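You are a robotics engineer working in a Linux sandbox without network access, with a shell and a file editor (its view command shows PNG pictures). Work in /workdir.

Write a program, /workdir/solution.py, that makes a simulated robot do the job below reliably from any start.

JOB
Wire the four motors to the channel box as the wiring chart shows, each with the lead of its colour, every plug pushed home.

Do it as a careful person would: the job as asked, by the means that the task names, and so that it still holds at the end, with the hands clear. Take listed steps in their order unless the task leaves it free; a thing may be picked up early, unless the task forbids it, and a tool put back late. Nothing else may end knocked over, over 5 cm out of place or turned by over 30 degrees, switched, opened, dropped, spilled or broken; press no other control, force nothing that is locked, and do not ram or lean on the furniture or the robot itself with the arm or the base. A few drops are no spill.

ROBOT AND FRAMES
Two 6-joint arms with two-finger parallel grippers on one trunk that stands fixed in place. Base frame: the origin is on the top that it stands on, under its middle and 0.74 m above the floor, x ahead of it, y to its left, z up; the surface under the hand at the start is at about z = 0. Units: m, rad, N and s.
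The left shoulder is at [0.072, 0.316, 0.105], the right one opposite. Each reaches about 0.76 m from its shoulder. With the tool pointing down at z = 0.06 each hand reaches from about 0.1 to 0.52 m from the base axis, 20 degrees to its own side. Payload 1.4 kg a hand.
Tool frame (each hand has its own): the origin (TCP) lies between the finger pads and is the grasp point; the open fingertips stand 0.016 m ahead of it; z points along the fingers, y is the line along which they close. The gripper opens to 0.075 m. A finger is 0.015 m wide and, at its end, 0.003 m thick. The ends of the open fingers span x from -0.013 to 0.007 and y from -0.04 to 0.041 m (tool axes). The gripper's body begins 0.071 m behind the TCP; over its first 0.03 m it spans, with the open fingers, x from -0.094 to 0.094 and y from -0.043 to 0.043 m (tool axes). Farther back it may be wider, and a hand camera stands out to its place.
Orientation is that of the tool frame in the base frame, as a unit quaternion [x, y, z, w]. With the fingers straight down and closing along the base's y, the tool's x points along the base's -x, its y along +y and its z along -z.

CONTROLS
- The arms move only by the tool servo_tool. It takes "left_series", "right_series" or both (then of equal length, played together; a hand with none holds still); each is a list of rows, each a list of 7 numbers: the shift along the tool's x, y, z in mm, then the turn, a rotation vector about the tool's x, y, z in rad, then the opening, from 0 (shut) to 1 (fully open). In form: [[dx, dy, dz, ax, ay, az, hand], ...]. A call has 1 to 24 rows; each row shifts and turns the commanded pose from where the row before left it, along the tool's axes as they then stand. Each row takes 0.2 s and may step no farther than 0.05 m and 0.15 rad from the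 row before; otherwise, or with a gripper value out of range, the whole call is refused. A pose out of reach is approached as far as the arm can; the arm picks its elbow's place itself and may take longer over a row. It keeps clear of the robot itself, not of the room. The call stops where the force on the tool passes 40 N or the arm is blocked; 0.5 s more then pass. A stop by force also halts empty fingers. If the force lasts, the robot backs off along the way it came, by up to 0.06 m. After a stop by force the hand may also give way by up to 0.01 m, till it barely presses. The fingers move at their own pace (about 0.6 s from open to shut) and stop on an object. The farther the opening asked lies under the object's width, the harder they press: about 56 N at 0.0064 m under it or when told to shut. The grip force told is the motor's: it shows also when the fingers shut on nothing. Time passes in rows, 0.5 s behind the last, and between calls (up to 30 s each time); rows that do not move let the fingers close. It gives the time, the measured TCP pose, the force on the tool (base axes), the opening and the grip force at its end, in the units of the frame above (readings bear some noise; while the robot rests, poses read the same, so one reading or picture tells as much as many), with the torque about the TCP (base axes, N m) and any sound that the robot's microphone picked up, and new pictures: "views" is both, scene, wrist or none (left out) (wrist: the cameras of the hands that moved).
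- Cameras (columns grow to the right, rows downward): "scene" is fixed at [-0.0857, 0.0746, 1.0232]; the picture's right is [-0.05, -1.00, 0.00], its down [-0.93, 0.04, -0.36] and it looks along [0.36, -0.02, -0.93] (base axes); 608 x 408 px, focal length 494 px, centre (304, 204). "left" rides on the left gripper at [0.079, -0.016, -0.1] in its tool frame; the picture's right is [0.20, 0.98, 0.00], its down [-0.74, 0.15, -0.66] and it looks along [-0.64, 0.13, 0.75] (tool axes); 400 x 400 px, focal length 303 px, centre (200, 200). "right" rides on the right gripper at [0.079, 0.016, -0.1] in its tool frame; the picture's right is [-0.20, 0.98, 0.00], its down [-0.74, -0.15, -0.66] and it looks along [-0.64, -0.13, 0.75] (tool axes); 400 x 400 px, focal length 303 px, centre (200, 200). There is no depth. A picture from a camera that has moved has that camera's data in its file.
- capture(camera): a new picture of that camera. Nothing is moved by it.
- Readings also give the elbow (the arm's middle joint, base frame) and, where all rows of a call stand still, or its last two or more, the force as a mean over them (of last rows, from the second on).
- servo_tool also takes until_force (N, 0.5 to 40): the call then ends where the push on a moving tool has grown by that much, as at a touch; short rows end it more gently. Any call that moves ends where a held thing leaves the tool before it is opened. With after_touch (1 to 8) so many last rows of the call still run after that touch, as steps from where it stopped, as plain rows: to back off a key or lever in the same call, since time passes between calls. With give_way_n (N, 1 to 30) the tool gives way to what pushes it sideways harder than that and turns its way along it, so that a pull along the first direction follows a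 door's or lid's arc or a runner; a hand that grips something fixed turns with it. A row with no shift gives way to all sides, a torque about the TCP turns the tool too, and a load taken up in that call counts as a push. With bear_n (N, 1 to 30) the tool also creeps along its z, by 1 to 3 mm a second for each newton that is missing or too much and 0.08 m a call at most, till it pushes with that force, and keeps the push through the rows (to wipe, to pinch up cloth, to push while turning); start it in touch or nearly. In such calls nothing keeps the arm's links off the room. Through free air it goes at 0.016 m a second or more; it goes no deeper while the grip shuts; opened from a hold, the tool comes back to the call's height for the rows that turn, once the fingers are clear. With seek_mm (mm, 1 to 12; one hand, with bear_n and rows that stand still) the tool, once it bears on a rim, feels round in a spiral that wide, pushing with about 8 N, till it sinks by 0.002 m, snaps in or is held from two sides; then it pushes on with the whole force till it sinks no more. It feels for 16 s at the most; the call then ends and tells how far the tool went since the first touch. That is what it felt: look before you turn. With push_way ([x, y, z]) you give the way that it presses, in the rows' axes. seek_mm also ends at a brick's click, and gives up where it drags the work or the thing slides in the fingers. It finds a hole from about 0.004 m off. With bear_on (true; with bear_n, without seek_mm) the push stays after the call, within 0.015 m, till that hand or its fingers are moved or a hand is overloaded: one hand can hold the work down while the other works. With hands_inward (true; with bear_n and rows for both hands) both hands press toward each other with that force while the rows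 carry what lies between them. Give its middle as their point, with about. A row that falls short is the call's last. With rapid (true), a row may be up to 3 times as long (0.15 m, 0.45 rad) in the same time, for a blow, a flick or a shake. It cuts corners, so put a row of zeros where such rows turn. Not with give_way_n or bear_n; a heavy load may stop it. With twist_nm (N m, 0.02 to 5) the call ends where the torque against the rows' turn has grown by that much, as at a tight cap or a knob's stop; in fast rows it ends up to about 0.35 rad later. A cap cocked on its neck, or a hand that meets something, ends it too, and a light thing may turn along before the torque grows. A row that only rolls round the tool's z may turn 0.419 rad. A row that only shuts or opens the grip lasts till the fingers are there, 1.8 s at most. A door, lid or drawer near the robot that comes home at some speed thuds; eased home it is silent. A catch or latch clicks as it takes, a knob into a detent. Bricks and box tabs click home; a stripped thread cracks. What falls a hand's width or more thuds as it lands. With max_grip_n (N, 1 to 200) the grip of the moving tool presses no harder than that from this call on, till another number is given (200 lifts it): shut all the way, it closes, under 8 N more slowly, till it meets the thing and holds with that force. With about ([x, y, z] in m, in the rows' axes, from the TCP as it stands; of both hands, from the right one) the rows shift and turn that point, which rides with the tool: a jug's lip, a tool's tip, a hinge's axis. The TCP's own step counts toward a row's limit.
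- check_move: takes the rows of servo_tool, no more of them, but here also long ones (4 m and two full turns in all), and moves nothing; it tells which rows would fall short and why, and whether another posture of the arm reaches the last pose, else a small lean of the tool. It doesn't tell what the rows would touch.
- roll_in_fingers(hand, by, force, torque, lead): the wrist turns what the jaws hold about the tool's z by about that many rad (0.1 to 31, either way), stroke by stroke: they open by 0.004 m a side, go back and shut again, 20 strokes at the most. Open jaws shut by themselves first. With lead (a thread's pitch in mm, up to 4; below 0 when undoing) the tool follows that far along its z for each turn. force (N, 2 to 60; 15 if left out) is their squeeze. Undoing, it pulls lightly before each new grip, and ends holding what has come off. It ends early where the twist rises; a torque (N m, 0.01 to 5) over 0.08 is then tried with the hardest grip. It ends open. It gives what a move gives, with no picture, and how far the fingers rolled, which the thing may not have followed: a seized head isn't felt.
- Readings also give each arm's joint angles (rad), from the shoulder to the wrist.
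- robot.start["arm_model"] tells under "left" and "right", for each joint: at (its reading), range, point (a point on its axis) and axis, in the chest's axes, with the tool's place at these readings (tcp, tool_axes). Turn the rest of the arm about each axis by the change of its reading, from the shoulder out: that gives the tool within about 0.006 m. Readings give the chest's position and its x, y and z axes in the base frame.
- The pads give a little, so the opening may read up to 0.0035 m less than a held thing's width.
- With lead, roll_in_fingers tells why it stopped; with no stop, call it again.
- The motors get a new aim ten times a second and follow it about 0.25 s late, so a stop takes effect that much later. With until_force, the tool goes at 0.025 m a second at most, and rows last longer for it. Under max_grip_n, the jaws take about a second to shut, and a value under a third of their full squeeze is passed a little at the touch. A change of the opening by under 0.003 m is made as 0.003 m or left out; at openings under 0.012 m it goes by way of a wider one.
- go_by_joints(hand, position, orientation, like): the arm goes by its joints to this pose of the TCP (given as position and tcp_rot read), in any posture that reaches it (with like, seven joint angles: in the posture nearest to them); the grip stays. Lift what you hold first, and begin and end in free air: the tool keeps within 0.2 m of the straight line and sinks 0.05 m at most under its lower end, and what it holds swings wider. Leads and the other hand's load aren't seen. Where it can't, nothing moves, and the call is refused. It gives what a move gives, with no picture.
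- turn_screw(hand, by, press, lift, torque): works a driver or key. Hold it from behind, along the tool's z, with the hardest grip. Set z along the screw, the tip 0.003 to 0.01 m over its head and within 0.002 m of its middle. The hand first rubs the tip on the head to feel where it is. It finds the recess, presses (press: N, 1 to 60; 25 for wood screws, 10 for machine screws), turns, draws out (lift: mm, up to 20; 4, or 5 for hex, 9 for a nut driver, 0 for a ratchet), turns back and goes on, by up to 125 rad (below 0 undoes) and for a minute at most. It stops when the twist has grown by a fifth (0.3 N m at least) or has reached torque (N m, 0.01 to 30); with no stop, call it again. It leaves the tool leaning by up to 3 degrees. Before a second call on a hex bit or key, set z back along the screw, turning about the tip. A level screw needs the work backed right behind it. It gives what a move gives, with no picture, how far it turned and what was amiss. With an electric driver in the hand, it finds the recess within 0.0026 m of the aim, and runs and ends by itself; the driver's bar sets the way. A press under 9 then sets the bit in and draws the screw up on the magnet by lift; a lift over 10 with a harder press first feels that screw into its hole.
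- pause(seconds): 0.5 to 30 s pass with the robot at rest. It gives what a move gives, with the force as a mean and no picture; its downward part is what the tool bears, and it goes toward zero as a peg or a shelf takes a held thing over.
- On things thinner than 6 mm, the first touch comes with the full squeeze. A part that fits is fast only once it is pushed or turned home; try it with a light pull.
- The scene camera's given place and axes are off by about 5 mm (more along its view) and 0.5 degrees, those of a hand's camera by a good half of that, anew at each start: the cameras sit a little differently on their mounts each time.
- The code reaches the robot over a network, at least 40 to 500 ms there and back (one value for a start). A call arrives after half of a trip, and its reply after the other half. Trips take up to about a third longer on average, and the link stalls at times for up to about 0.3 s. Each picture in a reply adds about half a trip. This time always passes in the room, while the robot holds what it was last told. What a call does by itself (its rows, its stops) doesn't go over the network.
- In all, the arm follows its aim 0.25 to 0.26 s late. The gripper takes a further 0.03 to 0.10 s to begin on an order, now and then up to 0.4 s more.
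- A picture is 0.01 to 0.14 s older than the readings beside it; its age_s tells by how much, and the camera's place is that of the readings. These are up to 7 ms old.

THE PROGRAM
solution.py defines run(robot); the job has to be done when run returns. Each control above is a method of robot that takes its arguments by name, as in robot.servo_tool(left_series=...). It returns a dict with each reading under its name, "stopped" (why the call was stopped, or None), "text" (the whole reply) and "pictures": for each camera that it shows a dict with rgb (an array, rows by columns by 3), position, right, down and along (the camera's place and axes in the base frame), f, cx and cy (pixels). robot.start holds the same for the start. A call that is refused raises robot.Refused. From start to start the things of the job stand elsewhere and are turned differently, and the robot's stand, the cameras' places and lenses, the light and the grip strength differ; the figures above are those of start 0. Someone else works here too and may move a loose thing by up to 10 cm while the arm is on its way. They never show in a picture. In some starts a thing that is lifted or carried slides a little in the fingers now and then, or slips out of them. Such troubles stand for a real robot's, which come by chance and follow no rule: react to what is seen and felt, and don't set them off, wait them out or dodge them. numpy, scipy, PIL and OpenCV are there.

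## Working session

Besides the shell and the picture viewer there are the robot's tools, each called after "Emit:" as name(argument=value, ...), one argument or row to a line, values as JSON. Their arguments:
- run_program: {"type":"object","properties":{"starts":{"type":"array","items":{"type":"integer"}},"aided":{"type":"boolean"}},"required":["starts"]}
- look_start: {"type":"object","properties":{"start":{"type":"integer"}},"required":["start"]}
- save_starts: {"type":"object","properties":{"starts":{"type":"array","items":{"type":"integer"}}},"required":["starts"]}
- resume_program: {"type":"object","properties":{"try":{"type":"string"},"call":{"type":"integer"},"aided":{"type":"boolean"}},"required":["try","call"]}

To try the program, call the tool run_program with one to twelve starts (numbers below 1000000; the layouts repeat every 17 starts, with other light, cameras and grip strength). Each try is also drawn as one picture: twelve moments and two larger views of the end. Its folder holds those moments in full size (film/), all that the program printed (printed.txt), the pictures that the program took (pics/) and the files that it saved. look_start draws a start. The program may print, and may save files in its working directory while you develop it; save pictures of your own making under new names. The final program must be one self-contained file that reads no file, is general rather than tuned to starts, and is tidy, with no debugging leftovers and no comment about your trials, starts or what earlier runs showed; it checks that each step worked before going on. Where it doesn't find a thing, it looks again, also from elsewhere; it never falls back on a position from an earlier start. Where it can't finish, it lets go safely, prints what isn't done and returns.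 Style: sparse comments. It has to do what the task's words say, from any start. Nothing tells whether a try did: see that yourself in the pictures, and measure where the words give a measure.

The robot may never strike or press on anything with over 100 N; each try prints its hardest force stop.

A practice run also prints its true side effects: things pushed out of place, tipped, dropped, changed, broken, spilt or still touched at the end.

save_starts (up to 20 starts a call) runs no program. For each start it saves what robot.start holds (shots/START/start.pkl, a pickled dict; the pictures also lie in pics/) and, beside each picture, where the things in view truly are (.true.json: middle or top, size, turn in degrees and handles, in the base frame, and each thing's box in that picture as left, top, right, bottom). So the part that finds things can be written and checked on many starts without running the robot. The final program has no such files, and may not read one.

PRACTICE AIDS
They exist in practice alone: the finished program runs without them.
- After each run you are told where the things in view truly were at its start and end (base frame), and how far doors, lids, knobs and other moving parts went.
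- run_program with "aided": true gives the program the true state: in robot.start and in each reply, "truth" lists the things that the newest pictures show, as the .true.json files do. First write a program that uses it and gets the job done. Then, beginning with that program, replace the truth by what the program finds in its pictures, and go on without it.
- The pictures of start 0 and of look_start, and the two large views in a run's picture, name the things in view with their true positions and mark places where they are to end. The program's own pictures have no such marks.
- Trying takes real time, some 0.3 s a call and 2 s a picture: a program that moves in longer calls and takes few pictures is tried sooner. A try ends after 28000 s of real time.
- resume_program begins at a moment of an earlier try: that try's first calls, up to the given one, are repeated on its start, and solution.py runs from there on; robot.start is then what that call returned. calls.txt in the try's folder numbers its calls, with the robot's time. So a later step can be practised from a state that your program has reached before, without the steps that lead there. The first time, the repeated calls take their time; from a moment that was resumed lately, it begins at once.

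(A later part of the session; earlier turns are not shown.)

```bash
cd /workdir; ls; wc -l src/*.py; cat mk.sh; cat src/a_head.py src/b_arm.py
```

```text
B.pkl
B2.pkl
F.pkl
G.pkl
P.pkl
V.pkl
an1.py
an2.py
an3.py
ba.py
ba2.py
ba3.py
ba4.py
c1.py
ds.py
e10.py
e11.py
e12.py
e13.py
e14.py
e2.py
e3.py
e4.py
e5.py
e6.py
e7.py
e8.py
e9.py
ed.py
edit1.py
edit2.py
edit3.py
edit4.py
edit5.py
edit6.py
edit7.py
edit8.py
edit9.py
exparm.py
expbase.py
film.py
fing.py
fmt.py
fv.py
kin.py
lg.sh
mk.sh
mont.py
off.py
p1.py
p2.py
p3.py
part.sh
pics
reach.py
res.py
runs
shots
show.py
solution.py
src
src_v1
src_v2
src_v3
src_v4
src_v5
st.py
start0
t1.py
t10.py
t11.py
t12.py
t13.py
t14.py
t15.py
t16.py
t17.py
t18.py
t19.py
t2.py
t20.py
t21.py
t22.py
t23.py
t24.py
t25.py
t26.py
t27.py
t28.py
t29.py
t3.py
t30.py
t31.py
t4.py
t5.py
t6.py
t7.py
t8.py
t9.py
top.py
top2.py
v
views.pkl
vis.py
   68 src/a_head.py
  173 src/b_arm.py
  217 src/c_vision.py
  139 src/d_rig.py
   51 src/dev.py
  140 src/e_plug.py
  472 src/f_hand.py
  360 src/g_job.py
 1620 total
cat src/[a-h]_*.py src/dev.py > solution.py; python -c "import ast;ast.parse(open('solution.py').read())"
"""Wires the motors of a test rig to its channel box as the wiring chart shows."""
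import copy
import itertools
from collections import namedtuple

import cv2
import numpy as np
from scipy.linalg import block_diag
from scipy.ndimage import map_coordinates
from scipy.spatial.transform import Rotation

HANDS = ("left", "right")
UP = np.array([0.0, 0.0, 1.0])


class Setback(Exception):
    """A step did not work out; the job may go on after a fresh look."""


def rot(v):
    angle = np.linalg.norm(v)
    if angle < 1e-12:
        return np.eye(3)
    x, y, z = np.asarray(v) / angle
    k = np.array([[0, -z, y], [z, 0, -x], [-y, x, 0]])
    return np.eye(3) + np.sin(angle) * k + (1 - np.cos(angle)) * k @ k


def rotvec(R):
    return Rotation.from_matrix(R).as_rotvec()


def wrap(angle):
    return (angle + np.pi) % (2 * np.pi) - np.pi


def frame(p=(0, 0, 0), R=None):
    T = np.eye(4)
    T[:3, 3] = p
    if R is not None:
        T[:3, :3] = R
    return T


def inverse(T):
    return frame(-T[:3, :3].T @ T[:3, 3], T[:3, :3].T)


def apply(T, points):
    return np.asarray(points) @ T[:3, :3].T + T[:3, 3]


def flat(x, y, z, yaw):
    return frame((x, y, z), rot(UP * yaw))


def tool_pose(p, yaw, pitch):
    """Fingers down, leaning by pitch toward the heading yaw; the camera looks that way too."""
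    return frame(p, rot(UP * yaw) @ rot([0, np.pi - pitch, 0]))


def shifted(T, by):
    return frame(T[:3, 3] + by, T[:3, :3])


def heading(T):
    return np.arctan2(-T[0, 1], T[1, 1])


# ---------------------------------------------------------------- arms

class Kinematics:
    JOINTS = [0, 1, 3, 4, 5, 6]

    def __init__(self, start, hand):
        model, chest = start["arm_model"][hand], np.array(start["chest position"])
        self.rest, self.limits, points, axes = (
            np.array(model[key])[self.JOINTS] for key in ("at", "range", "point", "axis"))
        self.points = points + chest
        self.axes = axes / np.linalg.norm(axes, axis=1)[:, None]
        self.tool = frame(model["tcp"] + chest, Rotation.from_matrix(np.transpose(model["tool_axes"])).as_matrix())
        self.base = self.points[0]

    def chain(self, q):
        """The tool's pose and the joints' points and axes."""
        R, t, points, axes = np.eye(3), np.zeros(3), [], []
        for point, axis, turn in zip(self.points, self.axes, q - self.rest):
            points.append(R @ point + t)
            axes.append(R @ axis)
            R = R @ rot(axis * turn)
            t = points[-1] - R @ point
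        return frame(t, R) @ self.tool, np.array(points), np.array(axes)

    def pose(self, q):
        return self.chain(q)[0]

    def jacobian(self, q):
        T, points, axes = self.chain(q)
        return T, np.vstack([np.cross(axes, T[:3, 3] - points).T, axes.T])

    def solve(self, goal, seed=None):
        if seed is None:
            out = goal[:3, 3] - 0.18 * goal[:3, 2] - self.base
            bearing = np.arctan2(out[1], out[0])
            seed = [bearing * self.axes[0, 2], 0.3, 1.6, 1.1, 1.57, 0.0]
            roll = self.chain(np.array(seed))[2][5, 2]
            seed[5] = wrap(heading(goal) - bearing) * np.sign(roll)
        q, weight = np.array(seed), np.repeat([1, 0.2], 3)
        for _ in range(25):
            T, J = self.jacobian(q)
            error = weight * np.r_[goal[:3, 3] - T[:3, 3], rotvec(goal[:3, :3] @ T[:3, :3].T)]
            if np.linalg.norm(error) < 2e-5:
                return q
            J *= weight[:, None]
            step = np.linalg.solve(J.T @ J + 1e-5 * np.eye(6), J.T @ error)
            q = q + step * min(1, 0.5 / np.abs(step).max())
        return None

    def margin(self, q):
        """How far the joints are from their limits and the elbow from being stretched."""
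        if q is None:
            return -1.0
        return min((q - self.limits[:, 0]).min(), (self.limits[:, 1] - q).min(), (q[2] - 0.3) / 3)


class Arm:
    """Steers one arm by its joints, making up for their friction and for the offsets of their readings."""
    STIFFNESS = np.array([80, 80, 80, 13, 10, 10.0])
    FRICTION = np.array([8, 18, 20, 21, 17, 13]) * 1e-3

    def __init__(self, robot, hand):
        self.robot, self.hand = robot, hand
        self.kin = Kinematics(robot.start, hand)
        self.offset = np.zeros(6)
        self.band = np.array([-self.FRICTION, self.FRICTION])
        self.opening, self.sounds = 1.0, []
        self.take(robot.start)
        self.command, self.aim, self.adrift = self.read_pose, self.q, True

    def take(self, reply):
        hand = self.hand
        angles = np.array(reply[hand + "_joint angles"])[Kinematics.JOINTS]
        self.read_pose = frame(reply[hand + "_position"], self.kin.pose(angles)[:3, :3])
        refined = self.kin.solve(self.read_pose, angles)
        self.q = angles if refined is None else refined
        self.gap = reply[hand + "_finger_gap"]
        self.reply = reply
        if reply.get("heard"):
            self.sounds.append(str(reply["heard"]))

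    @property
    def pose(self):
        return self.kin.pose(self.q + self.offset)

    def joints_for(self, goal, seed=None):
        q = self.kin.solve(goal, None if seed is None else seed + self.offset)
        return None if q is None else q - self.offset

    def send(self, aims, rest=2, **options):
        """Plays joint aims as rows; False if the robot stopped or fell short on the way."""
        rows = []
        for aim in aims:
            goal = self.kin.pose(aim)
            shift, turn = goal[:3, 3] - self.command[:3, 3], rotvec(self.command[:3, :3].T @ goal[:3, :3])
            count = int(max(np.linalg.norm(shift) / 0.045, np.linalg.norm(turn) / 0.14)) + 1
            for k in range(count):
                R = self.command[:3, :3] @ rot(turn * k / count)
                rows.append(np.r_[R.T @ shift * 1000 / count, turn / count, self.opening].tolist())
            self.command, self.aim = goal, aim
        rows += [[0.0] * 6 + [self.opening]] * rest
        for k in range(0, len(rows), 24):
            self.take(self.robot.servo_tool(**{self.hand + "_series": rows[k:k + 24]}, **options))
            if self.reply["stopped"] or "out of reach" in self.reply["text"]:
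                self.command, self.aim, self.adrift = self.read_pose, self.q, True
                return False
        return True

    def anchor(self):
        """Rows are relative, so after a stop one absolute move tells the commanded pose again."""
        if self.adrift:
            self.take(self.robot.go_by_joints(
                hand=self.hand, position=self.command[:3, 3].tolist(), like=self.reply[self.hand + "_joint angles"],
                orientation=Rotation.from_matrix(self.command[:3, :3]).as_quat().tolist()))
            self.adrift = False

    def follow(self, path, rest=2, learn=True):
        """Runs through joint readings, with each aim led ahead by the joint's friction."""
        path = np.array([self.q, *path])
        speed = np.diff(path, axis=0)
        way = np.clip(np.vstack([speed, speed[-1:]]) * len(speed) / 0.002, -1, 1)
        aims = path + self.band.mean(0) + way * (self.band[1] - self.band[0]) / 2
        before = self.q
        if not self.send(aims, rest):
            return False
        lag = aims[-1] - self.q
        if learn and rest >= 2:
            for side, sign in enumerate((-1, 1)):
                moved = (sign * way[-1] >= 1) & (sign * (self.q - before) > 0.004) & (abs(lag) < 0.06)
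                self.band[side, moved] += 0.4 * (lag - self.band[side])[moved]
        return True

    def load(self, q):
        """The force on the tool that would explain how far the arm is from the joint readings it was sent to."""
        J = self.kin.jacobian(self.q + self.offset)[1][:3] / (self.STIFFNESS * self.FRICTION)
        return np.linalg.solve(J @ J.T + 0.01 * np.eye(3), J @ ((self.q - q) / self.FRICTION))

    def line(self, start, goal, seed, step=0.035):
        """Joint readings along a straight line, or None where it leaves the arm's range."""
        end = self.joints_for(goal)
        if self.kin.margin(end) < 0.03:
            return None
        joints = self.kin.chain(end)[2][:, 2] * (end - seed)
        swing = np.sign(self.kin.axes[0, 2]) * (end - seed)[0] + joints[5]
        swing += wrap(heading(goal) - heading(start) - swing)
        lean = rotvec(start[:3, :3].T @ rot(-UP * swing) @ goal[:3, :3])
        shift = goal[:3, 3] - start[:3, 3]
        count = int(max(np.linalg.norm(shift) / step, (abs(swing) + np.linalg.norm(lean)) / 0.12)) + 1
        path = [seed]
        for t in np.arange(1, count + 1) / count:
            R = rot(UP * swing * t) @ start[:3, :3] @ rot(lean * t)
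            path.append(self.joints_for(frame(start[:3, 3] + shift * t, R), path[-1]))
            if self.kin.margin(path[-1]) < 0.03 or np.abs(path[-1] - path[-2]).max() > 0.45:
                return None
        return path[1:]

    def move(self, goal, step=0.035, **options):
        path = self.line(self.pose, goal, self.q, step)
        if path is None:
            raise Setback("a pose is out of reach")
        if not self.follow(path, **options):
            raise Setback("the arm was stopped")

    def set_opening(self, opening):
        self.opening = opening
        self.send([])

    def shut(self):
        """Closes gently, so that the thing can settle between the fingers, and then firmly."""
        self.opening = 0.0
        for force in (20, 200):
            self.send([], max_grip_n=force)
```

```bash
cd /workdir; cat src/g_job.py
```

```text
# ---------------------------------------------------------------- the job

Move = namedtuple("Move", "cost colour plug socket hand picture")


class Job:
    ROUNDS = 40
    SPOTS = (-0.09, 0.26, 0.1, -0.23, 0.4, -0.34)

    def __init__(self, robot):
        self.robot = robot
        arms = {hand: Arm(robot, hand) for hand in HANDS}
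        self.rig = Rig(arms)
        self.hands = [Hand(arms[hand], self.rig) for hand in HANDS]
        self.wiring, self.tried, self.expected = None, [], None
        self.checked, self.empty_searches = set(), 0

    def use(self, hand):
        for other in self.hands:
            if other is not hand:
                other.park()
        return hand

    def view(self, x, y, z, yaw, pitch, rig=None):
        return (self.rig.pose if rig is None else rig) @ tool_pose((x, y, z), np.radians(yaw), np.radians(pitch))

    def nearest_first(self, y):
        return sorted(self.hands, key=lambda hand: -hand.side * y)

    def pictures_of_table(self):
        for hand in self.hands:
            hand.park()
        yield Picture(self.robot.capture(camera="scene")["pictures"]["scene"])
        for yaw, hand in itertools.product((-20, 15, -50), self.hands):
            pose = tool_pose((0.24, 0.24 * hand.side, 0.18), np.radians(yaw) * hand.side, np.radians(22))
            yield self.use(hand).look_from(pose)

    def find_rig(self):
        for picture in self.pictures_of_table():
            for x, y, _ in self.rig.guesses(picture)[:1]:
                for hand, (aside, yaw, height) in itertools.product(self.nearest_first(y), ((0.1, -20, 0.13), (0, 0, 0.15))):
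                    pose = self.view(-0.13, aside * hand.side, height, yaw * hand.side, 28, frame((x, y, 0)))
                    if hand.gets_to(pose) and self.rig.find(hand.arm, self.use(hand).look_from(pose)):
                        return
        raise Setback("the rig was not found")

    def calibrate(self, hand):
        """Looks at the rig from several sides, which tells the offsets of this arm's joints."""
        good = 0
        for x, y, z, yaw in ((-0.13, 0.12, 0.12, -20), (-0.08, 0.2, 0.09, -55), (-0.08, 0.1, 0.09, 35),
                             (-0.1, 0.15, 0.1, 0), (-0.13, 0.25, 0.12, -35), (-0.15, 0.2, 0.14, -10)):
            pose = self.view(x, y * hand.side, z, yaw * hand.side, 30)
            if good < 3 and hand.gets_to(pose):
                picture = self.use(hand).look_from(pose)
                good += self.rig.measure(hand.arm, picture, *((20, 20) if good else (45, 60)), 0.7)
        if good < 2:
            self.rig.lost = True
            raise Setback(f"the {hand.arm.hand} hand does not see the rig")
        hand.calibrated = True

    def read_wiring(self):
        for x, y, pitch in itertools.product((-0.1, -0.15), (0, 0.08, -0.08), (52, 44)):
            pose = self.view(x, y, 0.22, 0, pitch)
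            hand = next((hand for hand in self.nearest_first(self.rig.place[1] + 0.05) if hand.gets_to(pose)), None)
            self.wiring = hand and read_chart(self.use(hand).look_from(pose))
            if self.wiring:
                return
        raise Setback("the chart could not be read")

    def prepare(self):
        if self.rig.lost:
            self.find_rig()
        for hand in sorted(self.hands, key=lambda hand: hand.parked):
            if not hand.calibrated:
                self.calibrate(hand)
            if not self.wiring:
                self.read_wiring()
                note('wiring', self.wiring, self.rig.place)

    def open_sockets(self, colour):
        return [socket for socket in self.wiring[colour] if socket not in self.rig.taken]

    def on_table(self, points):
        x, y, _ = apply(inverse(self.rig.pose), points).T
        beside = (abs(y) > 0.26) & (x < 0.05)
        feet = np.min([np.linalg.norm(points[:, :2] - hand.arm.kin.base[:2], axis=1) for hand in self.hands], 0)
        return ((x < -0.012) | beside) & (points[:, 0] > 0.08) & (feet > 0.07)

    def survey(self, spot, round_=0, depth=None):
        """A picture of the table in front of the rig, around a place along it."""
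        middle = np.array([depth or 0.055 - self.rig.place[0] / 2, spot])
        yaws = (80, -80, 60, -60, 30, -30, 0)[::-1 if round_ else 1]
        hands = sorted(self.hands, key=lambda hand: hand.parked)
        for yaw, (back, pitch), hand in itertools.product(yaws, ((0.08, 17), (0.04, 3)), hands):
            x, y = middle - back * np.array([np.cos(np.radians(yaw)), np.sin(np.radians(yaw))])
            pose = self.view(x, y, 0.13, yaw, pitch)
            if hand.gets_to(pose):
                picture = self.use(hand).look_from(pose)
                self.rig.measure(hand.arm, picture, 12, 10, 0.7)
                return picture
        return None

    def staging(self, colour, plug, socket, things):
        """A hand, a grasp and a place that bring a plug within reach of a hand that serves the socket."""
        takers = [hand for hand in self.hands if hand.can_serve(socket)]
        givers = [(hand, style) for style in Hand.STYLES for hand in self.hands if hand.can_grasp(plug, style)]
        givers.sort(key=lambda giver: self.failures(plug, giver))
        anchors = [apply(self.rig.pose, self.rig.socket(name)) for name in self.wiring[colour] if name in self.rig.taken]
        places = []
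        for x, y, yaw in itertools.product(np.arange(-0.19, -0.06, 0.03), np.arange(-5, 6) * 0.03, np.arange(-4, 5) * 0.45):
            place = self.rig.pose @ flat(x, self.along(plug) + y, 0, yaw)
            step, back = place[:3, 3] - plug[:3, 3], wrap(bearing(plug) - bearing(place))
            if (np.linalg.norm(step) > 0.025 and abs(back) < 1.8
                    and all(np.linalg.norm(place[:3, 3] - anchor) < 0.3 for anchor in anchors)):
                cost = (np.linalg.norm(step) - 0.4 * step @ place[:3, 0] + 0.04 * abs(yaw) + 5 * crowding(place, *things)
                        + 0.6 * len(anchors) * abs(self.along(place) - Rig.SOCKETS[socket]))
                places.append((cost, place, back))
        places.sort(key=lambda entry: entry[0])
        # The cord turns a released plug most of the way back.
        for spring, (hand, style) in itertools.product((0.7, 0.35, 0.0), givers):
            for _, place, back in places:
                results = [place @ flat(0, 0, 0, turn) for turn in (spring * back + 0.1, spring * back - 0.1, 0)]
                if (all(hand.reaches(level(place, height) @ grasp_pose(*style[:2])) for height in (0.04, 0))
                        and any(all(taker.can_grasp(result) for result in results) for taker in takers)):
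                    return hand, style, place
        return None

    def along(self, pose):
        return apply(inverse(self.rig.pose), pose[:3, 3])[1]

    def resting_places(self, hand, colour, socket, picture):
        """Places for a lead's second plug from which a hand can take it on, the best first."""
        other = next(name for name in self.wiring[colour] if name != socket)
        start, side = Rig.SOCKETS[socket], np.sign(Rig.SOCKETS[other] - Rig.SOCKETS[socket])
        pictures = [picture, *filter(None, [self.survey(start + 0.22 * side)])]
        points, areas = map(np.concatenate, zip(*(clutter(view, (), set(COLOURS) - {colour}) for view in pictures)))
        places = []
        for radius, angle, turn in itertools.product((0.21, 0.24, 0.27), np.arange(1.85, 3.2, 0.1), (-0.9, -0.6, -0.3, 0)):
            place = self.rig.pose @ flat(radius * np.cos(angle), start + side * radius * np.sin(angle), 0, side * (angle + turn))
            around = apply(place, [(0.03, 0, 0), (-0.03, 0, 0), (0, 0.03, 0), (0, -0.03, 0)])
            unseen = ~np.any([view.shows(view.project(around)) for view in pictures], 0)
            nearness = np.exp(-0.5 * (np.linalg.norm(points - place[:3, 3], axis=1) / 0.03) ** 2)
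            if self.on_table(around + 0.035 * self.rig.pose[:3, 0]).all():
                places.append((250 * areas @ nearness + 0.01 * unseen.sum() + 0.006 * abs(angle + turn - 1.7)
                               + 0.003 * abs(turn) + 0.1 * abs(radius - 0.25), place))
        takers = [(taker, 0.08 * taker.stretch(other) if taker.can_serve(other) else 0.3) for taker in self.hands]
        choices = [(cost + extra, place, taker) for cost, place in places for taker, extra in takers]
        return (place for _, place, taker in sorted(choices, key=lambda choice: choice[0]) if hand.laying(place)
                and all(taker.can_grasp(place @ flat(-0.02, 0, 0, side * turn)) for turn in (-0.5, 0.1)))

    def failures(self, plug, grasp=None):
        """How often a plug was gone for in vain where it lies, in all or with one grasp."""
        return sum(np.linalg.norm(plug[:3, 3] - place) < 0.015 and grasp in (None, used) for place, used in self.tried)

    def out_of_turn(self, colour):
        """A lead that is begun is finished first, unless its loop would cover a lead that is to span it."""
        def due(colour):
            low, high = sorted(Rig.SOCKETS[name] for name in self.wiring[colour])
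            spanning = (other for other in COLOURS if min(ends := [Rig.SOCKETS[name] for name in self.wiring[other]]) < low and max(ends) > high)
            return not any(map(self.open_sockets, spanning))

        begun = [other for other in COLOURS if len(self.open_sockets(other)) == 1 and due(other)]
        if len(self.open_sockets(colour)) == 1:
            return 0.0 if due(colour) else 1.5
        return 0.8 * bool(begun) + 0.2 * (not due(colour))

    def moves(self, picture):
        """What could be done with the plugs in a picture; a move without a hand is a relay."""
        found = []
        for colour in COLOURS:
            sockets = sorted(self.open_sockets(colour), key=Rig.SOCKETS.get)
            for plug in find_plugs(picture, colour, self.on_table) if sockets else []:
                things = clutter(picture, [plug])
                trouble = 40 * min(crowding(plug, *things), 0.03) + self.failures(plug) + self.out_of_turn(colour)
                depth = -apply(inverse(self.rig.pose), plug[:3, 3])[0]
                for order, socket in enumerate(sockets):
                    hands = [hand for hand in self.hands if hand.can_serve(socket) and hand.can_grasp(plug)]
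                    note('option', colour, socket, plug[:3, 3] * 1000, np.degrees(bearing(plug)), crowding(plug, *things) * 1000, [h.arm.hand for h in hands], trouble)
                    for hand in hands:
                        extra = 0.3 * order + 0.5 * self.failures(plug, (hand, Hand.STYLES[0]))
                        found.append(Move(trouble + extra + depth + hand.stretch(socket), colour, plug, socket, hand, picture))
                    found.append(Move(trouble + depth + 1.2, colour, plug, socket, None, picture))
        return found

    def drag(self, spot, ways):
        """Pinches a cord at a spot and leads it along the first way, a list of shifts, that a hand can go."""
        for way, style, hand in itertools.product(ways, sorted(Hand.STYLES, key=lambda style: style[1]), self.hands):
            grasp = hand.grasp_for(spot, style)
            if grasp is None:
                continue
            stops = [shifted(level(spot) @ grasp, shift) for shift in (np.zeros(3), *way)]
            if all(hand.reaches(stop) for stop in stops) and hand.gets_to(shifted(stops[0], 0.03 * UP)):
                self.tried.append((spot[:3, 3], None))
                note('do', 'tug', hand.arm.hand, Hand.STYLES.index(style), *[stop[:3, 3] * 1000 for stop in stops])
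                self.use(hand).tug(stops)
                return True
        return False

    def pull_out(self, cord):
        """Drags a plug toward the open table by its cord; False if no hand gets at that either."""
        for spot in sorted(cord, key=self.failures):
            offs = [(back, apply(inverse(self.rig.pose) @ spot, (-back, 0, 0))[0] - x)
                    for back in (0.06, 0.03) for x in (-0.12, -0.09, -0.15)]
            if self.drag(spot, [[-back * spot[:3, 0] - np.clip(off, -0.1, 0.1) * self.rig.pose[:3, 0]] for back, off in offs]):
                return True
        return False

    def make(self, move):
        """Puts a plug into its socket, or else nearer to the hand that can; False if no hand gets at it."""
        _, colour, plug, socket, hand, picture = move
        style, place = Hand.STYLES[0], None
        if hand is None:
            hand, style, place = self.staging(colour, plug, socket, clutter(picture, [plug])) or (None,) * 3
        if hand is None:
            return False
        self.tried.append((plug[:3, 3], (hand, style)))
        self.expected = self.along(plug if place is None else place)
        note('do', colour, socket, hand.arm.hand, plug[:2, 3] * 1000, np.degrees(bearing(plug)), move.cost, *([] if place is None else [Hand.STYLES.index(style), 'to', place[:2, 3] * 1000, np.degrees(bearing(place))]))
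        begins = place is None and len(self.open_sockets(colour)) == 2
        rests = self.resting_places(hand, colour, socket, picture) if begins else ()
        self.use(hand).pick(colour, plug, style)
        rest = hand.lay_out(rests)
        if rest is not None:
            self.expected = self.along(rest)
        if place is not None:
            hand.put_down(place)
        elif not hand.insert(socket):
            self.lay_straight(hand, socket)
        elif not begins:
            self.expected = None
        return True

    def lay_straight(self, hand, socket):
        """Lays down a plug that would not go home, as far from its other end as can be, so that its cord sheds any coil."""
        other = next(name for name in self.wiring[hand.colour] if name != socket)
        start, side = Rig.SOCKETS[other], np.sign(Rig.SOCKETS[socket] - Rig.SOCKETS[other])
        for radius, angle, turn in itertools.product(np.arange(0.34, 0.2, -0.02), (2.2, 2.5, 1.95, 2.8, 3.1), (0, -0.3, -0.6)):
            place = self.rig.pose @ flat(radius * np.cos(angle), start + side * radius * np.sin(angle), 0, side * (angle + turn))
            if (other in self.rig.taken and self.on_table(place[None, :3, 3])[0] and hand.can_grasp(place)
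                    and hand.gets_to(level(place, 0.02) @ inverse(hand.held))):
                note('straight', radius, angle, turn)
                hand.put_down(place)
                self.expected = self.along(place)
                break
        raise Setback(f"the {hand.colour} plug did not go home in socket {socket}")

    def advance(self):
        """Looks along the table till an easy move shows, or everywhere, and makes the best move found."""
        wanted = [Rig.SOCKETS[name] for colour in COLOURS for name in self.open_sockets(colour)]
        spots = sorted(self.SPOTS, key=lambda spot: not any(0.005 < spot * y for y in wanted))
        if self.expected is not None:
            spots.insert(0, self.expected - 0.03)
        moves = []
        for round_ in range(2):
            for picture in filter(None, (self.survey(spot, round_) for spot in spots)):
                moves = sorted(moves + self.moves(picture), key=lambda move: move.cost)
                if moves and moves[0].cost < 0.65:
                    break
            if any(self.make(move) for move in moves if self.failures(move.plug) < 3):
                return
        cords = [trace_cord(move.picture, move.colour, level(move.plug)) for move in moves if move.hand is None]
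        if not any(self.pull_out(cord) for cord in sorted(cords, key=len, reverse=True)):
            self.empty_searches += 1
            self.rig.lost, self.tried = True, []
            raise Setback("no loose plug was found within reach")

    def colour_for(self, socket):
        return next(colour for colour in COLOURS if socket in self.wiring[colour])

    def protrusion(self, picture, socket):
        """How far the plug of the right colour stands out from its seat; None if the picture shows none there."""
        seat = self.rig.pose @ self.rig.seat(socket)
        home, loose = (plug_outline(picture, self.colour_for(socket), seat @ frame((-out, 0, 0)),
                                    (0.002, 0.0005, 0.0005, 0.15, 0.04, 0.04), 1.5).refine((4, 3, 2, 2)) for out in (0, 0.005))
        fit = loose if loose.share > home.share + 0.08 else home
        note('seat', fit, socket, (inverse(seat) @ fit.pose)[:3, 3] * 1000, home.share, loose.share)
        return -(inverse(seat) @ fit.pose)[0, 3] if fit.share > 0.6 and fit.seen > 40 else None

    def inspect(self):
        """Looks whether each plug that was put in is still home; one that hangs loose is pushed again."""
        outs = {}
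        for (x, aside, yaw, pitch), y in itertools.product(
                ((-0.05, 0, 0, 12), (-0.07, 0.05, -30, 20), (-0.07, -0.05, 30, 20), (-0.09, 0.02, 0, 30)), (0.167, 0, -0.167)):
            near = [socket for socket in self.rig.taken - self.home(outs) if abs(Rig.SOCKETS[socket] - y) < 0.07]
            pose = self.view(x, y + aside, 0.1, yaw, pitch)
            hand = next((hand for hand in self.nearest_first(pose[1, 3]) if hand.gets_to(pose)), None)
            if not near or not hand:
                continue
            picture = self.use(hand).look_from(pose)
            rig_view = copy.copy(picture)
            if self.rig.measure(hand.arm, rig_view, 12, 10, 0.5):
                picture.pose = rig_view.pose
                found = {socket: self.protrusion(picture, socket) for socket in near}
                outs.update({socket: out for socket, out in found.items() if out is not None})
        note('inspect', self.rig.taken - set(outs), set(outs) - self.home(outs))
        self.rig.taken, self.checked = set(outs), self.home(outs)
        for socket in self.rig.taken - self.checked:
            hand = self.use(min(self.hands, key=lambda hand: (not hand.can_serve(socket), hand.stretch(socket))))
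            if not hand.press_home(self.colour_for(socket), socket, outs[socket]):
                self.lay_straight(hand, socket)

    def home(self, outs):
        return {socket for socket, out in outs.items() if out < 0.0013}

    def heard_pop(self):
        sounds = [sound for hand in self.hands for sound in hand.arm.sounds]
        for hand in self.hands:
            hand.arm.sounds = []
        return any("pop" in sound for sound in sounds)

    def recover(self):
        """Lays down whatever a hand still holds and takes the hands out of the way."""
        for hand in sorted(self.hands, key=lambda hand: hand.held is None):
            try:
                if hand.held is not None and hand.grips():
                    plug = inverse(self.rig.pose) @ hand.arm.pose @ hand.held
                    hand.put_down(self.rig.pose @ flat(min(plug[0, 3], -0.08), plug[1, 3], 0, bearing(plug)))
            except Setback:
                pass
            try:
                if hand.held is not None:
                    hand.let_go()
                if hand.arm.adrift:
                    hand.park()
            except (Setback, self.robot.Refused):
                pass

    def run(self):
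        for _ in range(self.ROUNDS):
            if len(self.checked) == len(Rig.SOCKETS) or self.empty_searches == 3:
                break
            try:
                self.prepare()
                if self.heard_pop() or len(self.rig.taken) == len(Rig.SOCKETS):
                    self.inspect()
                else:
                    self.advance()
            except (Setback, self.robot.Refused) as setback:
                note('SETBACK', setback)
                print(f"Setback: {setback}.")
                self.recover()
        for hand in self.hands:
            try:
                hand.park()
            except (Setback, self.robot.Refused) as setback:
                print(f"The {hand.arm.hand} hand could not be parked: {setback}.")
        empty = [socket for socket in Rig.SOCKETS if socket not in self.rig.taken]
        unsure = [socket for socket in Rig.SOCKETS if socket not in self.checked]
        if empty:
            print("Not done: no plug is in " + ", ".join(empty) + ".")
        elif unsure:
            print("Not done: the plug was not seen home in " + ", ".join(unsure) + ".")
        else:
            print("All eight plugs are home.")


def run(robot):
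    Job(robot).run()
```

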